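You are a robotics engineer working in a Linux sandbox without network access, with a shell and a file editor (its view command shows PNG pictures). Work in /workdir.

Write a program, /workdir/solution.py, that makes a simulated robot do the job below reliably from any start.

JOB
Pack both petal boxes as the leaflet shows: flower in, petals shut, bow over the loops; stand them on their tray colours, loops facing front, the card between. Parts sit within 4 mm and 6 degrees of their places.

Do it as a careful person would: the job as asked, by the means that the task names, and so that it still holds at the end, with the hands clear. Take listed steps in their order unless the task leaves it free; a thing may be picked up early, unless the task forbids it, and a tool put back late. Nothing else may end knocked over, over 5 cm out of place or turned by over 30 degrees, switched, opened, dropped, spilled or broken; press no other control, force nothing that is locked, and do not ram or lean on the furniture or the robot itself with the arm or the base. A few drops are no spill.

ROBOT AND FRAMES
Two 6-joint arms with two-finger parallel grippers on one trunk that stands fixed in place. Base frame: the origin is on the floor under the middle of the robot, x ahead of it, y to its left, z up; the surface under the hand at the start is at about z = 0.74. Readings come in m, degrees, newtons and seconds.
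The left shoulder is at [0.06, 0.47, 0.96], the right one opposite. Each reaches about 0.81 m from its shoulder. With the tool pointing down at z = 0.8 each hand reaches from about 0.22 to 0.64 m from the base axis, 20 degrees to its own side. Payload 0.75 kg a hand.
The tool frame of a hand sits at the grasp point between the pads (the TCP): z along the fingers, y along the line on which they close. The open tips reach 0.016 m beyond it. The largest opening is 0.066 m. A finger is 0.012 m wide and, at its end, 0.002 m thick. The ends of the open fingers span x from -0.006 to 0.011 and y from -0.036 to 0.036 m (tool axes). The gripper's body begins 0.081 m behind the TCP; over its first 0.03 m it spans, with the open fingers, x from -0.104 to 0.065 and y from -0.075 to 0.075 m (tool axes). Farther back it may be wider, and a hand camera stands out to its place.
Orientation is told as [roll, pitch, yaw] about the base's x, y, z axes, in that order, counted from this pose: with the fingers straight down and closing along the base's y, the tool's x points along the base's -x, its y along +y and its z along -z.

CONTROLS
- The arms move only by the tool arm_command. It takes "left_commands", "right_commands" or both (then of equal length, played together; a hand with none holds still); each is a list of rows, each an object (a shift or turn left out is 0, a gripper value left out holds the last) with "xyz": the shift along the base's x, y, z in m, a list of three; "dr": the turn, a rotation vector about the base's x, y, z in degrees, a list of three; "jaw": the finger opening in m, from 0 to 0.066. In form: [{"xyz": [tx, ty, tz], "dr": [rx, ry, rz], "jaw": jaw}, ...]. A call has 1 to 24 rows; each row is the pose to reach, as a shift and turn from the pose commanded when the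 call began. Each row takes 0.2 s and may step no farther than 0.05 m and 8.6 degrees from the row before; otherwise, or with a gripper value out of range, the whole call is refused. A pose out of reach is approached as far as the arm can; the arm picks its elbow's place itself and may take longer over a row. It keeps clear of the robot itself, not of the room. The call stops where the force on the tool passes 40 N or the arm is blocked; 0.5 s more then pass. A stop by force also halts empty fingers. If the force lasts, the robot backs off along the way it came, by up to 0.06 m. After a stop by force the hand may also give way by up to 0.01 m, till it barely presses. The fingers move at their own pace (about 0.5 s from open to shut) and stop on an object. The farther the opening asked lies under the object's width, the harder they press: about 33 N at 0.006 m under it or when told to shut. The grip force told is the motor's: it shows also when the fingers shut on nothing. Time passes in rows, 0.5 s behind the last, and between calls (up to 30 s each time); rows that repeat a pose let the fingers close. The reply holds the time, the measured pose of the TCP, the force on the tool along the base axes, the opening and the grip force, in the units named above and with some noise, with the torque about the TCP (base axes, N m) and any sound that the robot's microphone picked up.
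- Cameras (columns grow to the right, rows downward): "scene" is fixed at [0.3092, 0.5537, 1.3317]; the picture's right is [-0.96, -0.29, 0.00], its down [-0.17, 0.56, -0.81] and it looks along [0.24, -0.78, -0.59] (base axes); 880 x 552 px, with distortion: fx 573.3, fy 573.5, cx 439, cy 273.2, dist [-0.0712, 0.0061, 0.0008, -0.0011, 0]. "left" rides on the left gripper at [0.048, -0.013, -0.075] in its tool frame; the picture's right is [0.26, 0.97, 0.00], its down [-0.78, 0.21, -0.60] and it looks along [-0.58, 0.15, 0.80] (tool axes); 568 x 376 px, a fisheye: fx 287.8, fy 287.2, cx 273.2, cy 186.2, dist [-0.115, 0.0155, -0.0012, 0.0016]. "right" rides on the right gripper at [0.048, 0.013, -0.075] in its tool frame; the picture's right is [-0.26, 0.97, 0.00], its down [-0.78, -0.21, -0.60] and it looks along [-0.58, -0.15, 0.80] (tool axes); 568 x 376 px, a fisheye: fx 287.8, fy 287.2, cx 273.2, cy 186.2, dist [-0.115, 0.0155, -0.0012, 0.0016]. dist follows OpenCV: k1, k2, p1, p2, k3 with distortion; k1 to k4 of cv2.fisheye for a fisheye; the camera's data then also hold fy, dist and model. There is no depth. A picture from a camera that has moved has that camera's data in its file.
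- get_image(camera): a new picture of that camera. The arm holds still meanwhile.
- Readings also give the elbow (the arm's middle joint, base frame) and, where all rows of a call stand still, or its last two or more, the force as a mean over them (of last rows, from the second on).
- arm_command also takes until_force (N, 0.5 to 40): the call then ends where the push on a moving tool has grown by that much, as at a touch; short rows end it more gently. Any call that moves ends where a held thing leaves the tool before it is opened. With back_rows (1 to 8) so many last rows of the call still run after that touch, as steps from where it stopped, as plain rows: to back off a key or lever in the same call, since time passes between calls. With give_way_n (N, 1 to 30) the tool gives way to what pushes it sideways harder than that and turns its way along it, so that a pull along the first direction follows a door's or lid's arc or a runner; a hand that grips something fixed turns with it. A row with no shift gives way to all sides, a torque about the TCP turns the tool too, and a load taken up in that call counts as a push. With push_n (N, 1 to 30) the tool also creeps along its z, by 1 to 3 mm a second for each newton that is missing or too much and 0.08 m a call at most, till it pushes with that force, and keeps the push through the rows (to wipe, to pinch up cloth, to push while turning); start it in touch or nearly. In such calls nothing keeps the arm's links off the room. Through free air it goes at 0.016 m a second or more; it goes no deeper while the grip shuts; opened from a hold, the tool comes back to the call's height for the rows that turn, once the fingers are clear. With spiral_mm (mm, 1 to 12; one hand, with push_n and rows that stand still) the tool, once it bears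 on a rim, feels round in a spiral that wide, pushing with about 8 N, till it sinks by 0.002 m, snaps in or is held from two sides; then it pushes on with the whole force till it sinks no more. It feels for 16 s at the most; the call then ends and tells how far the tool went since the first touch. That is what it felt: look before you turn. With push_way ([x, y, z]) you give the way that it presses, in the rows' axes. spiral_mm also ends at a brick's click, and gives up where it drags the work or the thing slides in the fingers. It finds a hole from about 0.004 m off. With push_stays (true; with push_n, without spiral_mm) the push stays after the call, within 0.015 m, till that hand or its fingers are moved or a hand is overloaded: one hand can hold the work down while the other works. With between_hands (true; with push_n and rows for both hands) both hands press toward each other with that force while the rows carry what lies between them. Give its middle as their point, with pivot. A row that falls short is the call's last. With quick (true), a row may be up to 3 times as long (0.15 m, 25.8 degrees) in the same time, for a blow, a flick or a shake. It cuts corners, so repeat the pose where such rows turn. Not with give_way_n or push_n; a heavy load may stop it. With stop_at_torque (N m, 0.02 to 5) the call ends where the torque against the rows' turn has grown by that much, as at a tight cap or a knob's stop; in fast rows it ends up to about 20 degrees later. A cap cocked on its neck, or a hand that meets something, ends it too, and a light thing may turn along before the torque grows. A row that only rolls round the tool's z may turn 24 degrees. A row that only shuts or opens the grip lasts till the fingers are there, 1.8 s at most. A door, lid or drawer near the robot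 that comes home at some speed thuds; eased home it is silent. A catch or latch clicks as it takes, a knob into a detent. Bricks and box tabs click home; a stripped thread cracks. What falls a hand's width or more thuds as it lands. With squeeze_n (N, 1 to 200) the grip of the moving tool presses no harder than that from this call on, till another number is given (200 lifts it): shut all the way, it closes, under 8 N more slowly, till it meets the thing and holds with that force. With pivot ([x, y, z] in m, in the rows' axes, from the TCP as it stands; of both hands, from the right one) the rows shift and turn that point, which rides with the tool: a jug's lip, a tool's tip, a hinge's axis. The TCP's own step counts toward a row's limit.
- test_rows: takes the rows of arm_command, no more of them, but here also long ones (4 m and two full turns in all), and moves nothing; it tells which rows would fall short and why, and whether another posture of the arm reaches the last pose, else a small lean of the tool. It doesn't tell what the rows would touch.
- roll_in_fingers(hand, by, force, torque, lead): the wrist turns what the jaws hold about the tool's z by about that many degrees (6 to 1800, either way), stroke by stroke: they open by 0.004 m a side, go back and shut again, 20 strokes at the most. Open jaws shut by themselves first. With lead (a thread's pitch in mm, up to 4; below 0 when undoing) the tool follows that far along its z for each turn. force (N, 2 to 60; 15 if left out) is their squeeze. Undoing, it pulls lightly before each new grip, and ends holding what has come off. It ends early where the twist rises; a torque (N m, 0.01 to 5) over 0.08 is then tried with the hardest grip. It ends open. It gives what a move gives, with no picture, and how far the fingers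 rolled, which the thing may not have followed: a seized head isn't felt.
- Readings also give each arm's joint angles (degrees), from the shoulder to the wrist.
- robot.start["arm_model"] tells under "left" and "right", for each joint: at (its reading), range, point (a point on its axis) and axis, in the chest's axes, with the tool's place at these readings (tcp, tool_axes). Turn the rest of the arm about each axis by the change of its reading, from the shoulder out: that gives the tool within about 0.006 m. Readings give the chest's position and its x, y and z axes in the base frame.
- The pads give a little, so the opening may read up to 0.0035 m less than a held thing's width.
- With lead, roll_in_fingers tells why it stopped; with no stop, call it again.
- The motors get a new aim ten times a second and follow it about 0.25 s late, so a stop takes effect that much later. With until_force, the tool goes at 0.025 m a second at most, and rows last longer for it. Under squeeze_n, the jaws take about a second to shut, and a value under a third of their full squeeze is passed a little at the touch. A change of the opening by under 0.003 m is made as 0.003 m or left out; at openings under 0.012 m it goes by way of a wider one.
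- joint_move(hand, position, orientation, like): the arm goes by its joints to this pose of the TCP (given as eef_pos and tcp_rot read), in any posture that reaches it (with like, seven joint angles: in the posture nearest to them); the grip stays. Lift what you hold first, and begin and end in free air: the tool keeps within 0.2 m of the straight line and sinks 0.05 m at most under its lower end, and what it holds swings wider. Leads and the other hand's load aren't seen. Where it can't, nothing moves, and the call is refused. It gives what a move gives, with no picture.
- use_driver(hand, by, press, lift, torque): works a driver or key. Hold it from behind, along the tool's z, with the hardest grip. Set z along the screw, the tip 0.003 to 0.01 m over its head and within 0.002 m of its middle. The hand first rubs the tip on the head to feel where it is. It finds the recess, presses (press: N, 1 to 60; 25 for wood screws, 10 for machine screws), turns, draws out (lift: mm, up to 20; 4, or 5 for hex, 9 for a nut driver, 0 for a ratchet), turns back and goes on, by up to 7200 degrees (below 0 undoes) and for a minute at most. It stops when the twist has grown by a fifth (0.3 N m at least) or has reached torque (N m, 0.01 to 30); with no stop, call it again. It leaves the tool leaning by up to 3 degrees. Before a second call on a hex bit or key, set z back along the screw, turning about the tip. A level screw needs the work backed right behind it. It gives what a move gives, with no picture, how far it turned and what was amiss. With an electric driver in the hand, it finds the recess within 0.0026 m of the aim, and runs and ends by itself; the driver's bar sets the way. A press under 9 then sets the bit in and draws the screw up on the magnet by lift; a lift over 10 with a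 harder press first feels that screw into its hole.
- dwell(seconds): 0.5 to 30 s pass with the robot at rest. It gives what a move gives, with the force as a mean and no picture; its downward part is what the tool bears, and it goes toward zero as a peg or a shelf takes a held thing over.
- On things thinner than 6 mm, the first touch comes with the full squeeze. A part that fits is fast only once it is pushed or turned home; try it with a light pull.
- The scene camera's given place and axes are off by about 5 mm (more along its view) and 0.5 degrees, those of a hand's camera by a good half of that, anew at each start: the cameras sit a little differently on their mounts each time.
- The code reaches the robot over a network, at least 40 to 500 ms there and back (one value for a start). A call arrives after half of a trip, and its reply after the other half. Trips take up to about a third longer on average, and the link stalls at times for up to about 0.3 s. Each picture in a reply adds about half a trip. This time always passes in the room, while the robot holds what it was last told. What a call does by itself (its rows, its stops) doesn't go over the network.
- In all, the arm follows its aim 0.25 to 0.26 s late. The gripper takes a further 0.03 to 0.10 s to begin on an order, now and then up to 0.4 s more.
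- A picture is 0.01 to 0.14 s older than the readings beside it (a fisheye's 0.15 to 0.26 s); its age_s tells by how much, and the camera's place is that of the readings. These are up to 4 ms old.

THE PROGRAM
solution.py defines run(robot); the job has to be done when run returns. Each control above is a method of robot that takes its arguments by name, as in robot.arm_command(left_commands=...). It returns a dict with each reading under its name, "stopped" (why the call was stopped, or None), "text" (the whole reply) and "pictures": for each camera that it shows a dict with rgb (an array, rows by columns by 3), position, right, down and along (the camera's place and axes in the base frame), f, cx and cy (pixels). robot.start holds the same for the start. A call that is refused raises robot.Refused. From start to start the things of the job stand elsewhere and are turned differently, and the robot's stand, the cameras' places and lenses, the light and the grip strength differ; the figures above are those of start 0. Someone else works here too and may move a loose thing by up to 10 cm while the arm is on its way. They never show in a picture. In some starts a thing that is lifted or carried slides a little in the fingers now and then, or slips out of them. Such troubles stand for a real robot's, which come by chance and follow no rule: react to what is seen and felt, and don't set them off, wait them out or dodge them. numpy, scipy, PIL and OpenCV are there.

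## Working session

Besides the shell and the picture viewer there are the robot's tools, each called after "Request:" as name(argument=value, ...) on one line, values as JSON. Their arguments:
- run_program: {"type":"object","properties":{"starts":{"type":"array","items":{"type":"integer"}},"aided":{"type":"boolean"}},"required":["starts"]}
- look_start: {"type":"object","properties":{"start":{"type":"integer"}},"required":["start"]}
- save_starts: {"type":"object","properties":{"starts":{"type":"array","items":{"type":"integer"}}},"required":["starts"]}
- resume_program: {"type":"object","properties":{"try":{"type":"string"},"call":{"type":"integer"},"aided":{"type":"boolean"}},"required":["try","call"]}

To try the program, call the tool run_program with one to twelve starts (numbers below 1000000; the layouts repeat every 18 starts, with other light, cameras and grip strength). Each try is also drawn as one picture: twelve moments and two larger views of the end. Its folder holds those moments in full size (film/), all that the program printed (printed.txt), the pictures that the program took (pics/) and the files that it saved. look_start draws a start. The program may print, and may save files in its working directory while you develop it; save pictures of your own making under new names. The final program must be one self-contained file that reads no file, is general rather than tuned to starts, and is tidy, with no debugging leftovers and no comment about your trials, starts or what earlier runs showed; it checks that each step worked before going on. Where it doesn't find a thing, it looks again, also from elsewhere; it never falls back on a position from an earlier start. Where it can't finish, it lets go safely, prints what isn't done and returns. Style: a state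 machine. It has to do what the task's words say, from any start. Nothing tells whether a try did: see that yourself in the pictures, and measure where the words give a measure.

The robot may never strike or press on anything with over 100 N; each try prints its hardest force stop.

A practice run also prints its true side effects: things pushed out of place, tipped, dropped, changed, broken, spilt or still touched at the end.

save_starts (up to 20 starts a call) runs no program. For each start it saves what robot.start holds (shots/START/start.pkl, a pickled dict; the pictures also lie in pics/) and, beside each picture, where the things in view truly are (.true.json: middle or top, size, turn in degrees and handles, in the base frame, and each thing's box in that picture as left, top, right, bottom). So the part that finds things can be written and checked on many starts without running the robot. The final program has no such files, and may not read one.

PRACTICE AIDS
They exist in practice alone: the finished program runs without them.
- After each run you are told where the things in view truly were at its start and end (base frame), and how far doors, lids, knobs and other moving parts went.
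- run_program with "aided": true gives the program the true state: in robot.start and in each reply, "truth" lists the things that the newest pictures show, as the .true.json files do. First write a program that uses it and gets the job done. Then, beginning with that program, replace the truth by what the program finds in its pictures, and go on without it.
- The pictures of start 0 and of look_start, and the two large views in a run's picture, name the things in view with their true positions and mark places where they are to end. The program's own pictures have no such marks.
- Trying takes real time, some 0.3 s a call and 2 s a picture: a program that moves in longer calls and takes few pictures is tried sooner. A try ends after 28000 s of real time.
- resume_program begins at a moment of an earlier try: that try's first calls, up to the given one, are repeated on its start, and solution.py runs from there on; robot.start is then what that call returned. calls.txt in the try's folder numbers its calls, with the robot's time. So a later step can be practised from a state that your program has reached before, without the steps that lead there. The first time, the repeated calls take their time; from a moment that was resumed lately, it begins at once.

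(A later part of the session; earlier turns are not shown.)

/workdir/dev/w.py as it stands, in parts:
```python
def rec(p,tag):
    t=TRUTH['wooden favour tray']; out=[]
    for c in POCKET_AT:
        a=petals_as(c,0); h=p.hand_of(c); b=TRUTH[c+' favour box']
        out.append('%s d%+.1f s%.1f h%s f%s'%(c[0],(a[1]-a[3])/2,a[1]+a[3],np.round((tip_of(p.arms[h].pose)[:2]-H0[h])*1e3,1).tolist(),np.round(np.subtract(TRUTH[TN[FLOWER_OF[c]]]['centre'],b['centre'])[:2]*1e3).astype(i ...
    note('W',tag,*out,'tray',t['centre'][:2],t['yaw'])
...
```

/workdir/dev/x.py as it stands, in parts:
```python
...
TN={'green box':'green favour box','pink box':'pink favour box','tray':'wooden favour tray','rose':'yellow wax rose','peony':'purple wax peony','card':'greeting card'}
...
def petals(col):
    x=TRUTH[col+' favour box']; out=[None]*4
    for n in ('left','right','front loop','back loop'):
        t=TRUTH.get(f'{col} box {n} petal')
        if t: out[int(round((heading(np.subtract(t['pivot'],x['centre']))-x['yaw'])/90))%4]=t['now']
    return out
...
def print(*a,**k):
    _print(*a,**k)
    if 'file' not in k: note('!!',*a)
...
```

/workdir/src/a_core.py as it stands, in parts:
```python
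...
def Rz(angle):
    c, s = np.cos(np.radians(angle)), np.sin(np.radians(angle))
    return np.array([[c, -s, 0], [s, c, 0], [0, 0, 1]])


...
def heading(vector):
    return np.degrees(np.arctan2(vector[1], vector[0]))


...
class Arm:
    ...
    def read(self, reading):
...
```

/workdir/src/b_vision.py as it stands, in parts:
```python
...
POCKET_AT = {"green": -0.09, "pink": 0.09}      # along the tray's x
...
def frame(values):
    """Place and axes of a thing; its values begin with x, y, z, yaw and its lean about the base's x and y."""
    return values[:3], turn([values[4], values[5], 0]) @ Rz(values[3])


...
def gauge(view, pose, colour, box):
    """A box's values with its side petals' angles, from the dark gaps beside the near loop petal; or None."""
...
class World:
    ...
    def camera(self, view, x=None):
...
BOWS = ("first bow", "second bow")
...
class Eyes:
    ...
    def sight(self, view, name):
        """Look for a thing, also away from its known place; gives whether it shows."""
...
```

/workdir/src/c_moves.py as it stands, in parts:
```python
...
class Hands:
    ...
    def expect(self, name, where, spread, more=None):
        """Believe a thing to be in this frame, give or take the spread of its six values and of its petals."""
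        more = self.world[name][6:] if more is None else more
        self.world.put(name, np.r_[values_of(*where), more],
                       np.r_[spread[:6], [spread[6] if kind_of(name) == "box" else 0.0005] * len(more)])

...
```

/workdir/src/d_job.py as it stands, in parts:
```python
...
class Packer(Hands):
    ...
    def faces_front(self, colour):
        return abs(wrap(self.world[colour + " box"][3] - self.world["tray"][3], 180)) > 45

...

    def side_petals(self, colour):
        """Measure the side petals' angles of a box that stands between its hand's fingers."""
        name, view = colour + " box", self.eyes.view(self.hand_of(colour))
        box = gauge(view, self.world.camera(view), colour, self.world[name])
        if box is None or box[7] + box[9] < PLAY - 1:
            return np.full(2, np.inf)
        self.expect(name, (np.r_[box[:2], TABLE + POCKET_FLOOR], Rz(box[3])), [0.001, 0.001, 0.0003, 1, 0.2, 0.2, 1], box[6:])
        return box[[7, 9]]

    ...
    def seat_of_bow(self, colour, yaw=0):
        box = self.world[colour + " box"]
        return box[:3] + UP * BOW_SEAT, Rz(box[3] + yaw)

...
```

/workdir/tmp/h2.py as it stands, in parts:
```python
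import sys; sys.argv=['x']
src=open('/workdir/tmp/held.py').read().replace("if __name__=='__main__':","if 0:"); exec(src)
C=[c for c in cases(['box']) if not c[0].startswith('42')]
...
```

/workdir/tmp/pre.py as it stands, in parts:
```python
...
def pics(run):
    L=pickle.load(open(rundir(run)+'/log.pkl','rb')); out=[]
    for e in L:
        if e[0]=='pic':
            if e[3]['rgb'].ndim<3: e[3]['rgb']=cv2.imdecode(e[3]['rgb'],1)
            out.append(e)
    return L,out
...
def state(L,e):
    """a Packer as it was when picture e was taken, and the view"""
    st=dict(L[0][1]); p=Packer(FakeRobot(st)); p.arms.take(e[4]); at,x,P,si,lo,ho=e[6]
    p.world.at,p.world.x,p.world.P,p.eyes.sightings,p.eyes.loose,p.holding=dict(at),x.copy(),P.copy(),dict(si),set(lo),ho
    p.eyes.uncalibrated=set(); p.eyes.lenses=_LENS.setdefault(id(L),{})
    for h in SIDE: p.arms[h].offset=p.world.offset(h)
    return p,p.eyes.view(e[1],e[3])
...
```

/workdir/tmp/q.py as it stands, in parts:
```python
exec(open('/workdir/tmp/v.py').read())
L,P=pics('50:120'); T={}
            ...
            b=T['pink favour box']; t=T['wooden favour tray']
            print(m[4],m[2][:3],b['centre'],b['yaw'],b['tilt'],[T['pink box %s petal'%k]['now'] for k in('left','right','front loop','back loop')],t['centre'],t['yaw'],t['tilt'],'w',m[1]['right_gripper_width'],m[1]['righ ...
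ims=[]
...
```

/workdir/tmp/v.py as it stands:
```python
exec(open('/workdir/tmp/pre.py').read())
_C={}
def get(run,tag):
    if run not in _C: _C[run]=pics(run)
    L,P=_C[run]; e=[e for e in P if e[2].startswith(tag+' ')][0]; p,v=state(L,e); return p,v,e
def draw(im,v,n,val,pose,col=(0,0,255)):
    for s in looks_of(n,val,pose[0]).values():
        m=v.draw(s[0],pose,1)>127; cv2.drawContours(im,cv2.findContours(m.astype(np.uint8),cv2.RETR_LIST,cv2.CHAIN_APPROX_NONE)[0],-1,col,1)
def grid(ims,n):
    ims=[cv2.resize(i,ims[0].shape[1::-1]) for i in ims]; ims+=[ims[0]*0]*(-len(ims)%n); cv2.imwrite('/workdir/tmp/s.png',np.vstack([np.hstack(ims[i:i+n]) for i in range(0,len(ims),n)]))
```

```bash
cd /workdir && cat > tmp/g1.py <<'E'
exec(open('/workdir/tmp/v.py').read())
import os,collections
def tang(T,col,yaw):
    x=T[col+' favour box']; out=[None]*4
    for n in ('left','right','front loop','back loop'):
        t=T.get(f'{col} box {n} petal')
        if t: out[int(round((heading(np.subtract(t['pivot'],x['centre']))-yaw)/90))%4]=t['now']
    return out
def gcases(runs):
    for r in runs:
        L,P=pics(r)
        for e in P:
            if e[2].split()[1] in('side_petals','_sp2') and e[5]:
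                p,v=state(L,e); col=min(POCKET_AT,key=lambda c:np.linalg.norm(p.world[c+' box'][:2]-p.arms[e[1]].pose[0][:2]))
                yield r,e,p,v,col
RUNS=['49:%d'%s for s in (112,114,115,116,122)]+['50:%d'%s for s in (117,118,119,120,121,123)]+['48:111']
if __name__=='__main__':
    D=collections.defaultdict(list)
    for r,e,p,v,col in gcases(RUNS):
        pose=p.world.camera(v); b=gauge(v,pose,col,p.world[col+' box'])
        front=p.faces_front(col)
        if b is None: D[r,e[1],front].append([np.nan]*2); continue
        t=tang(e[5],col,b[3]); R=frame(b)[1]; nearside=1 if (pose[0]-b[:3])@R[:,1]>0 else 3
        if None in t or t[1]+t[3]>16: continue
        D[r,e[1],front].append([b[6+nearside]-t[nearside],b[10-nearside]-t[4-nearside]])
    for front in (False,True):
        A=[]
        for k,x in sorted(D.items()):
            if k[2]!=front: continue
            x=np.array(x); ok=~np.isnan(x[:,0]); A.append(x[ok].mean(0)) if ok.any() else 0
            if front: print(k,ok.sum(),(~ok).sum(),'near %.2f±%.2f far %.2f±%.2f'%(x[ok,0].mean(),x[ok,0].std(),x[ok,1].mean(),x[ok,1].std()) if ok.any() else '')
        print('front',front,np.mean(A,0),np.std(A,0))
E
python3 tmp/g1.py
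```

```text
front False [-0.    0.13] [0.21 0.19]
('48:111', 'left', np.True_) 13 0 near 0.14±0.12 far 0.37±0.09
('48:111', 'right', np.True_) 13 0 near -0.35±0.13 far 0.22±0.14
('49:114', 'left', np.True_) 1 0 near 0.23±0.00 far 0.38±0.00
('49:114', 'right', np.True_) 1 0 near -0.21±0.00 far 0.37±0.00
('49:115', 'left', np.True_) 1 0 near 0.12±0.00 far 0.69±0.00
('49:115', 'right', np.True_) 1 0 near -0.12±0.00 far 0.42±0.00
('49:116', 'left', np.True_) 1 0 near -0.20±0.00 far 0.21±0.00
('49:116', 'right', np.True_) 1 0 near 0.09±0.00 far 0.22±0.00
('50:117', 'left', np.True_) 22 0 near 0.10±0.16 far 0.55±0.14
('50:117', 'right', np.True_) 22 0 near -0.14±0.10 far 0.49±0.08
('50:119', 'left', np.True_) 11 0 near 0.06±0.11 far 0.26±0.08
('50:119', 'right', np.True_) 11 0 near -0.15±0.14 far 0.29±0.10
('50:120', 'left', np.True_) 6 0 near 0.41±0.15 far 0.38±0.11
('50:120', 'right', np.True_) 1 5 near 3.07±0.00 far 0.46±0.00
('50:121', 'left', np.True_) 4 0 near 0.30±0.18 far 0.38±0.08
('50:121', 'right', np.True_) 4 0 near -0.01±0.13 far 0.34±0.10
('50:123', 'left', np.True_) 12 0 near -0.08±0.18 far 0.59±0.22
('50:123', 'right', np.True_) 12 0 near 0.15±0.16 far 0.34±0.08
front True [0.19 0.39] [0.72 0.13]
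```

```bash
cd /workdir && cat > tmp/g2.py <<'E'
exec(open('/workdir/tmp/g1.py').read().replace("if __name__=='__main__':","if 0:"))
for r in RUNS:
    L,P=pics(r)
    for i,e in enumerate(P):
        if e[2].split()[1]!='look' or not e[5] or e[1]=='scene': continue
        nxt=[x for x in P[i+1:i+4] if x[1]==e[1]]
        if not nxt or nxt[0][2].split()[1] not in('side_petals','_sp2'): continue
        g=nxt[0]; p,v=state(L,e); col=min(POCKET_AT,key=lambda c:np.linalg.norm(p.world[c+' box'][:2]-p.arms[e[1]].pose[0][:2])); n=col+' box'
        if not p.faces_front(col): continue
        moved=(np.array(g[5][TN[n]]['centre'])-e[5][TN[n]]['centre'])*1e3
        bow=min(BOWS,key=lambda b:np.linalg.norm(p.world[b][:2]-p.world[n][:2]))
        def rel(p,xy): # box place in a frame that is fixed to the joint readings
            return xy
        p2,v2=state(L,g); 
        def ref(p):
            # gauge with the calibration of p
            w=p.world; keep=w.x.copy(),w.P.copy(); pose=w.camera(v2); st=w[n]; best=None
            b=gauge(v2,pose,col,st); w.x,w.P=keep
            return None if b is None else np.round((st-b)[:2]*1e3+moved[:2],1)
        F=[]; f0=p.world.fit
        def f1(*a): F.append(f0(*a)); return F[-1]
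        p.world.fit=f1
        ok=p.eyes.sight(v,n); a=ref(p); fa=int(F[-1].fitting*100)
        p,v=state(L,e); f0=p.world.fit; p.world.fit=f1; p.expect(bow,p.seat_of_bow(col),[0.003,0.003,0.0005,2,3,3]); ok2=p.eyes.sight(v,bow); box=p.world[n]
        p.expect(n,(np.r_[p.world[bow][:2],box[2]],Rz(box[3])),[0.001]*3+[1]*4); b=ref(p)
        print(r,e[2].split()[0],e[1][0],'box',ok,fa,a,'| bow',ok2,int(F[-1].fitting*100),int(F[-1].in_sight*100),b,np.round(p.world[bow][3:]-[box[3],0,0],1),'moved',moved[:2].round())
E
python3 tmp/g2.py
```

```text
49:114 c270 r box True 87 [ 1.1 -0.4] | bow True 97 78 [1.5 0. ] [1.5 0.9 0.4] moved [1. 1.]
49:114 c272 l box True 86 [0.2 1.9] | bow True 84 87 [0.7 0.9] [-361.    -0.5   -0.2] moved [-1.  2.]
49:115 c241 r box True 88 [ 0.5 -2.7] | bow True 93 83 [ 1.4 -2.1] [0.9 1.6 0. ] moved [ 0. -2.]
49:115 c243 l box True 79 [-0.3  0.4] | bow True 87 73 [-0.9  0.6] [ 0.2 -0.4 -1.6] moved [-1.  0.]
49:116 c332 r box True 92 [-0.1 -2.7] | bow True 97 80 [ 0.5 -2. ] [ 1.4  0.9 -0.4] moved [ 0. -1.]
49:116 c334 l box True 82 [0.3 0.4] | bow True 79 79 [1.1 0.3] [-1.  -1.3  0.3] moved [0. 0.]
50:117 c301 r box True 86 [-0.3 -1.2] | bow True 100 83 [-0.8 -1.1] [ 0.6  1.9 -1.9] moved [-2.  0.]
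50:117 c304 l box True 78 [-0.3  1. ] | bow True 85 79 [0.3 0.9] [-0.8 -0.3 -0.2] moved [-1.  1.]
50:117 c361 r box True 75 [-0.4  1. ] | bow True 98 95 [-0.7  0.3] [ 1.4  1.5 -2.7] moved [0. 0.]
50:117 c364 l box True 85 [-0.2  0.7] | bow True 91 97 [0.9 0.3] [-1.6 -0.9 -0.4] moved [0. 0.]
50:117 c441 r box True 68 [-0.5  0.4] | bow True 95 96 [-0.8  0.1] [ 0.3  1.4 -2.5] moved [0. 0.]
50:117 c444 l box True 83 [-0.6 -0.7] | bow True 91 98 [ 1.  -0.2] [-1.6 -1.8 -0.5] moved [0. 0.]
50:117 c521 r box True 75 [-0.1  0.2] | bow True 98 89 [-1.1  0. ] [ 0.8  2.2 -2.8] moved [0. 0.]
50:117 c524 l box True 97 [-0.2  0.2] | bow True 94 98 [0.9 0.3] [-1.5 -1.7 -0.5] moved [0. 0.]
50:119 c324 l box True 78 [1.7 1.6] | bow True 93 79 [1.6 1. ] [-1.5 -1.6 -1.6] moved [1. 1.]
50:119 c327 r box True 94 [ 0.7 -1.1] | bow True 95 93 [ 1.4 -0.4] [ 0.6 -0.   0.6] moved [-1. -1.]
50:119 c384 l box True 78 [ 0.4 -0.7] | bow True 96 96 [ 0.5 -0.5] [-1.  -1.9 -2. ] moved [0. 0.]
50:119 c387 r box True 91 [-0.9  0.8] | bow True 94 98 [0.6 0.6] [ 2.  -0.   0.9] moved [0. 0.]
50:119 c465 r box True 78 [-0.4  0.3] | bow True 94 98 [ 0.6 -0.1] [1.1 0.3 0.3] moved [0. 0.]
50:119 c468 l box True 79 [ 0.  -0.2] | bow True 95 97 [ 0.  -1.2] [-1.2 -1.8 -2.1] moved [0. 0.]
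50:120 c435 r box True 61 None | bow True 95 82 [-0.2 -0.6] [ 0.7  0.6 -2.1] moved [-4.  0.]
50:120 c438 l box True 75 None | bow True 84 80 None [-0.7  0.1 -0.3] moved [-3.  1.]
50:121 c286 r box True 92 [-0.3 -2.3] | bow True 96 80 [ 0.3 -1.6] [-359.3    1.4   -0.4] moved [-2. -1.]
50:121 c289 l box True 78 [0.6 4.4] | bow True 89 88 [1.2 1.8] [-0.1 -0.9  0. ] moved [-1.  3.]
50:121 c344 r box True 82 [-1.7  0.3] | bow True 96 97 [0.  0.2] [3.4 1.4 0.3] moved [0. 0.]
50:121 c347 l box True 90 [ 0.6 -0.3] | bow True 89 97 [1.8 0.2] [-1.1 -1.1 -0.7] moved [0. 0.]
50:123 c312 r box True 86 [ 0.3 -3. ] | bow True 92 79 [-0.1 -1.8] [361.    0.6  -1.2] moved [-1. -2.]
50:123 c315 l box True 71 [-1.1  0.9] | bow True 81 84 [0.4 1.4] [-1.4 -1.2 -0.3] moved [-2.  1.]
50:123 c411 r box True 69 [-1.   0.2] | bow True 93 94 [-0.5  0.1] [ 1.4  1.  -2.1] moved [0. 0.]
50:123 c414 l box True 86 [-0.4 -0.3] | bow True 88 97 [0.8 0.1] [-2.  -1.4 -0.5] moved [0. 0.]
50:123 c489 r box True 69 [-0.4  0.4] | bow True 96 98 [-0.4  0.3] [ 0.9  1.3 -1.6] moved [0. 0.]
50:123 c492 l box True 74 [-0.4 -0.1] | bow True 94 98 [0.8 0.3] [-1.2 -1.4 -0.7] moved [0. 0.]
48:111 c390 r box True 79 [ 0.8 -1.7] | bow True 93 85 [ 1.  -1.7] [361.3   1.2  -0.5] moved [ 0. -1.]
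48:111 c392 l box True 76 [0.8 1.4] | bow True 83 88 [1.1 1.4] [-0.8  0.4  0.5] moved [0. 1.]
48:111 c440 r box True 82 [-0.7  0.4] | bow True 95 96 [0.6 0.4] [2.6 1.5 0.3] moved [0. 0.]
48:111 c442 l box True 92 [-0.2 -0.5] | bow True 97 97 [ 1.1 -0.2] [-0.8 -0.6 -0.4] moved [0. 0.]
48:111 c452 r box True 80 [-0.4  0.8] | bow True 98 97 [0.8 1. ] [1.6 1.3 0.3] moved [0. 0.]
48:111 c454 l box True 94 [-0.  -0.1] | bow True 97 97 [1.2 0.2] [-0.6 -0.2  0. ] moved [0. 0.]
48:111 c504 r box True 77 [-0.7  0. ] | bow True 97 97 [0.5 0.2] [1.4 0.7 0.3] moved [0. 0.]
48:111 c506 l box True 75 [-0.4 -0.1] | bow True 94 98 [1.  0.4] [-0.3 -0.2 -0.2] moved [0. 0.]
```

```bash
cd /workdir && cat tmp/a4.py | head -30; grep -E '^== |box: fit' runs/050_start120/notes.txt | awk '/FLOWER pink -> SINK/{f=1} f' | head -8 | cut -c1-170
```

```text
exec(open('/workdir/tmp/v.py').read())
import re
for r in sys.argv[1:]:
    L=pickle.load(open(rundir(r)+'/log.pkl','rb')); marks=[(int(m.group(1)),m.group(2),m.group(3)) for m in re.finditer(r'== call (\d+) t \d+ real \d+ (\w+) (\w*)',open(rundir(r)+'/notes.txt').read())]
    for (a,_,_),(b,s,c) in zip(marks,marks[1:]):
        if s!='SINK': continue
        hand='left' if c=='green' else 'right'; T={}; out=[]; first=None
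        for e in L:
            if e[0]=='pic': T.update(e[5])
            if e[0]=='move':
                T.update({t['name']:t for t in e[1].get('truth',[])})
                if a<e[4]<=b:
                    t=T[TN['tray']]; pk=np.array(t['centre'])+Rz(t['yaw'])@[POCKET_AT[c],0,-0.009]; h=np.array(e[1][hand+'_eef_pos']); 
                    if e[1][hand+'_gripper_width']>0.01: continue
                    first=h if first is None else first
                    f=lambda v:'(%.0f,%.0f,%.0f)'%tuple(np.multiply(v,1e3))
                    out.append('h%s b%s f%s F%.0f'%(f(h-first),f(T[c+' favour box']['centre']-pk),f(T[TN[FLOWER_OF[c]]]['centre']-pk),e[1][hand+'_wrist_force'][2]))
        print(r,c,' | '.join(out[1:]), 'end f',f(T[TN[FLOWER_OF[c]]]['centre']-pk),'b',f(T[c+' favour box']['centre']-pk))
== call 235 t 366 real 455 FLOWER pink -> SINK
  c238 r pink box: fit 99 sight 100 sur 1 [332.6 -89.9 758.2  89.6  -0.1  -0.2  73.4  76.1  73.8  75.2] true [335 -94 756] yaw 89.0 tilt 0.0 [73.9, 77.0, 72.1, 75.5]
  c244 r pink box: fit 93 sight 100 sur 2 [332.  -89.9 748.4  89.4  -0.   -0.3  14.3  18.8  22.2  27.2] true [334 -93 750] yaw 89.0 tilt 0.0 [13.3, 17.6, 21.6, 26.2]
  c250 r pink box: fit 96 sight 100 sur 2 [332.1 -89.7 748.4  89.6   0.2  -0.2  13.5  20.8  21.8  23.7] true [334 -93 749] yaw 89.0 tilt 0.0 [11.9, 19.8, 21.5, 22.7]
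  c256 r pink box: fit 94 sight 96 sur 2 [332.5 -89.4 747.4  89.1   0.2  -0.2   8.3  16.4  13.7  14.8] true [335 -93 746] yaw 89.0 tilt 0.0 [6.6, 15.9, 14.4, 14.4]
== call 256 t 402 real 499 SINK pink -> SHUT
  c259 r pink box: fit 93 sight 96 sur 0 [332.6 -89.3 747.2  89.4   0.4  -0.3   7.6  16.5  13.8  14.7] true [335 -93 746] yaw 89.0 tilt 0.0 [6.6, 15.9, 14.4, 14.4]
  c262 l green box: fit 96 sight 90 sur 2 [335.8  89.7 747.6 -90.6   0.5  -0.5   5.5   2.6  16.8  27.3] true [339  86 746] yaw -91.0 tilt 0.0 [4.7, 2.1, 16.2, 26.9]
```

```bash
cd /workdir && python3 tmp/a4.py 50:117 50:118 50:120 50:121 50:123 50:119 | cut -c1-420; grep -E '^== |(rose|peony): fit' runs/050_start12[01]/notes.txt | grep -B2 'FLOWER .* -> SINK' | cut -c28-170 | grep fit
```

```text
50:117 green h(3,1,-68) b(0,1,16) f(0,2,31) F2 | h(4,0,-83) b(1,-1,8) f(1,0,23) F10 end f (-5,-2,22) b (-5,0,6)
50:117 pink h(-1,-2,-78) b(1,0,16) f(1,0,26) F3 | h(0,-1,-95) b(1,0,9) f(1,0,20) F12 end f (-4,3,17) b (-5,0,6)
50:118 green h(1,1,-66) b(-1,1,16) f(0,1,31) F2 | h(3,0,-80) b(0,-1,8) f(2,-1,23) F12 end f (-1,0,22) b (-1,2,6)
50:118 pink h(2,-0,-79) b(0,1,16) f(0,0,27) F2 | h(1,0,-95) b(0,1,9) f(0,0,20) F7 | h(2,-0,-17) b(0,1,9) f(0,0,20) F-3 | h(-0,0,-88) b(0,1,9) f(0,0,20) F2 | h(-0,0,-96) b(-1,1,9) f(0,1,20) F14 end f (0,2,17) b (-1,1,6)
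50:120 green h(3,0,-67) b(1,1,16) f(2,2,31) F3 | h(4,-1,-83) b(1,0,8) f(3,1,23) F8 end f (-12,-4,22) b (-14,-1,6)
50:120 pink h(-2,-2,-78) b(2,-0,16) f(2,-1,27) F3 | h(-1,-2,-95) b(1,-0,9) f(2,-1,20) F13 | h(0,0,-11) b(1,-0,10) f(1,-2,20) F-3 | h(-3,-3,-88) b(1,-0,10) f(1,-2,20) F2 | h(-1,-3,-95) b(-0,-0,9) f(1,-1,20) F16 | h(-1,0,-12) b(-0,-0,9) f(1,-1,20) F-3 | h(-2,-2,-86) b(-0,-0,9) f(1,-1,20) F3 | h(-0,-1,-95) b(1,-0,9) f(4,2,19) F17 end f (-10,-5,17) b (-11,-2,6)
50:121 green h(3,1,-65) b(0,0,16) f(-1,1,31) F2 | h(5,0,-80) b(1,-1,8) f(0,0,23) F10 end f (-2,2,22) b (-3,2,6)
50:121 pink h(-1,-0,-78) b(1,1,16) f(1,2,27) F3 | h(-1,3,-93) b(1,1,9) f(2,4,20) F12 end f (-3,5,17) b (0,2,6)
50:123 green h(0,-1,-68) b(1,0,16) f(1,0,32) F3 | h(1,-2,-85) b(1,-1,8) f(1,-1,23) F9 end f (-4,1,22) b (-4,2,6)
50:123 pink h(2,-1,-77) b(3,-0,16) f(3,1,27) F3 | h(2,1,-95) b(2,1,9) f(2,2,20) F12 end f (-1,4,17) b (1,2,6)
50:119 green  end f (-2,2,22) b (0,1,6)
50:119 pink  end f (2,-2,17) b (2,1,6)
:  c116 l rose: fit 88 sight 93 sur 0 [ -4.1   0.6 -23.6  -0.   -0.    0.2] true [337  87 839] yaw 7.0 tilt 0.0 
:  c124 l rose: fit 100 sight 100 sur 0 [335.7  91.5 759.5  -0.2   0.3  -0.1] true [339  88 771] yaw 37.0 tilt 0.0 
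:  c225 r peony: fit 92 sight 92 sur 0 [ -2.    0.1 -18.3  -0.    0.   -0.4] true [334 -93 792] yaw 87.0 tilt 0.0 
:  c235 r peony: fit 100 sight 100 sur 0 [333.  -90.9 759.   31.   -0.1  -0.1] true [335 -95 767] yaw 58.0 tilt 0.0 
:  c113 l rose: fit 93 sight 94 sur 0 [ -9.2   0.9 -23.9  -0.   -0.   15.4] true [331  85 825] yaw 83.0 tilt 0.0 
:  c121 l rose: fit 100 sight 100 sur 0 [330.7  90.  756.3  -0.2   0.1   0.1] true [333  84 771] yaw 114.0 tilt 1.0 
:  c161 r peony: fit 92 sight 92 sur 0 [ -4.3   0.  -20.4 -90.    0.    0.4] true [334 -95 835] yaw -2.0 tilt 0.0 
:  c171 r peony: fit 96 sight 100 sur 0 [334.  -89.  759.4  -0.    0.2  -0.2] true [335 -95 767] yaw 27.0 tilt 0.0 
```

```bash
cd /workdir && for d in runs/049_* runs/050_*; do awk -v d=$(basename $d) '/-> SINK/{f=1;n=0} f&&/box: fit/{n++; if(n>1) print d,$0} /^== .* SINK (green|pink)/{f=0}' $d/notes.txt | sed -E 's/fit.*true//; s/_start/:/' | cut -c1-100; done
```

```text
049:113   c116 l green box:  [329  88 747] yaw -91.0 tilt 0.0 [7.2, 5.0, 16.2, 26.6]
049:113   c202 r pink box:  [326 -90 749] yaw -91.0 tilt 0.0 [19.7, 15.6, 10.2, 23.3]
049:113   c207 r pink box:  [327 -90 746] yaw -91.0 tilt 0.0 [13.6, 9.6, 7.4, 20.4]
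049:114   c131 l green box:  [331  90 746] yaw -89.0 tilt 0.0 [5.1, 17.9, 15.9, 12.4]
049:114   c173 r pink box:  [335 -89 749] yaw -89.0 tilt 0.0 [20.6, 7.2, 12.8, 33.1]
049:114   c178 r pink box:  [335 -89 746] yaw -89.0 tilt 0.0 [13.7, 3.7, 7.4, 25.6]
049:115   c111 l green box:  [334  87 747] yaw -91.0 tilt 0.0 [5.8, 21.4, 18.1, 11.6]
049:115   c149 r pink box:  [333 -92 749] yaw 89.0 tilt 4.0 [8.3, 24.1, 27.6, 7.2]
049:116   c150 l green box:  [352  86 746] yaw -96.0 tilt 0.0 [6.4, 24.2, 14.7, 5.3]
049:116   c188 r pink box:  [338 -92 749] yaw 84.0 tilt 0.0 [10.5, 29.0, 19.0, 9.0]
049:122   c150 l green box:  [336  88 746] yaw -91.0 tilt 0.0 [6.8, 4.5, 14.3, 24.9]
049:122   c281 r pink box:  [332 -91 749] yaw 89.0 tilt 0.0 [10.2, 20.7, 18.9, 17.5]
049:122   c286 r pink box:  [333 -91 746] yaw 89.0 tilt 0.0 [7.0, 18.9, 14.1, 11.3]
050:117   c124 l green box:  [331  85 748] yaw -90.0 tilt 0.0 [6.3, 5.9, 18.2, 26.9]
050:117   c194 r pink box:  [331 -94 749] yaw 90.0 tilt 2.0 [11.4, 24.0, 23.5, 13.1]
050:118   c121 l green box:  [333  83 746] yaw 90.0 tilt 0.0 [16.7, 12.6, 4.2, 17.7]
050:118   c171 r pink box:  [333 -95 749] yaw -90.0 tilt 0.0 [22.4, 24.0, 12.6, 19.0]
050:118   c177 r pink box:  [333 -95 749] yaw -90.0 tilt 0.0 [19.5, 18.8, 9.9, 19.8]
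050:119   c151 r green box:  [339 -92 747] yaw -90.0 tilt 0.0 [16.6, 8.6, 7.7, 24.3]
050:119   c219 l pink box:  [339  87 749] yaw 90.0 tilt 1.0 [24.9, 19.2, 10.5, 20.7]
050:120   c133 l green box:  [338  85 748] yaw -91.0 tilt 0.0 [6.2, 2.7, 18.8, 29.9]
050:120   c244 r pink box:  [334 -93 750] yaw 89.0 tilt 0.0 [13.3, 17.6, 21.6, 26.2]
050:120   c250 r pink box:  [334 -93 749] yaw 89.0 tilt 0.0 [11.9, 19.8, 21.5, 22.7]
050:120   c256 r pink box:  [335 -93 746] yaw 89.0 tilt 0.0 [6.6, 15.9, 14.4, 14.4]
050:121   c130 l green box:  [335  82 747] yaw -90.0 tilt 0.0 [5.8, 11.9, 18.4, 21.4]
050:121   c181 r pink box:  [335 -96 749] yaw 90.0 tilt 0.0 [11.7, 31.2, 19.1, 7.7]
050:123   c163 l green box:  [333  88 748] yaw 89.0 tilt 0.0 [18.4, 28.3, 6.8, 4.8]
050:123   c211 r pink box:  [330 -90 748] yaw -91.0 tilt 0.0 [18.8, 11.0, 10.1, 26.4]
```

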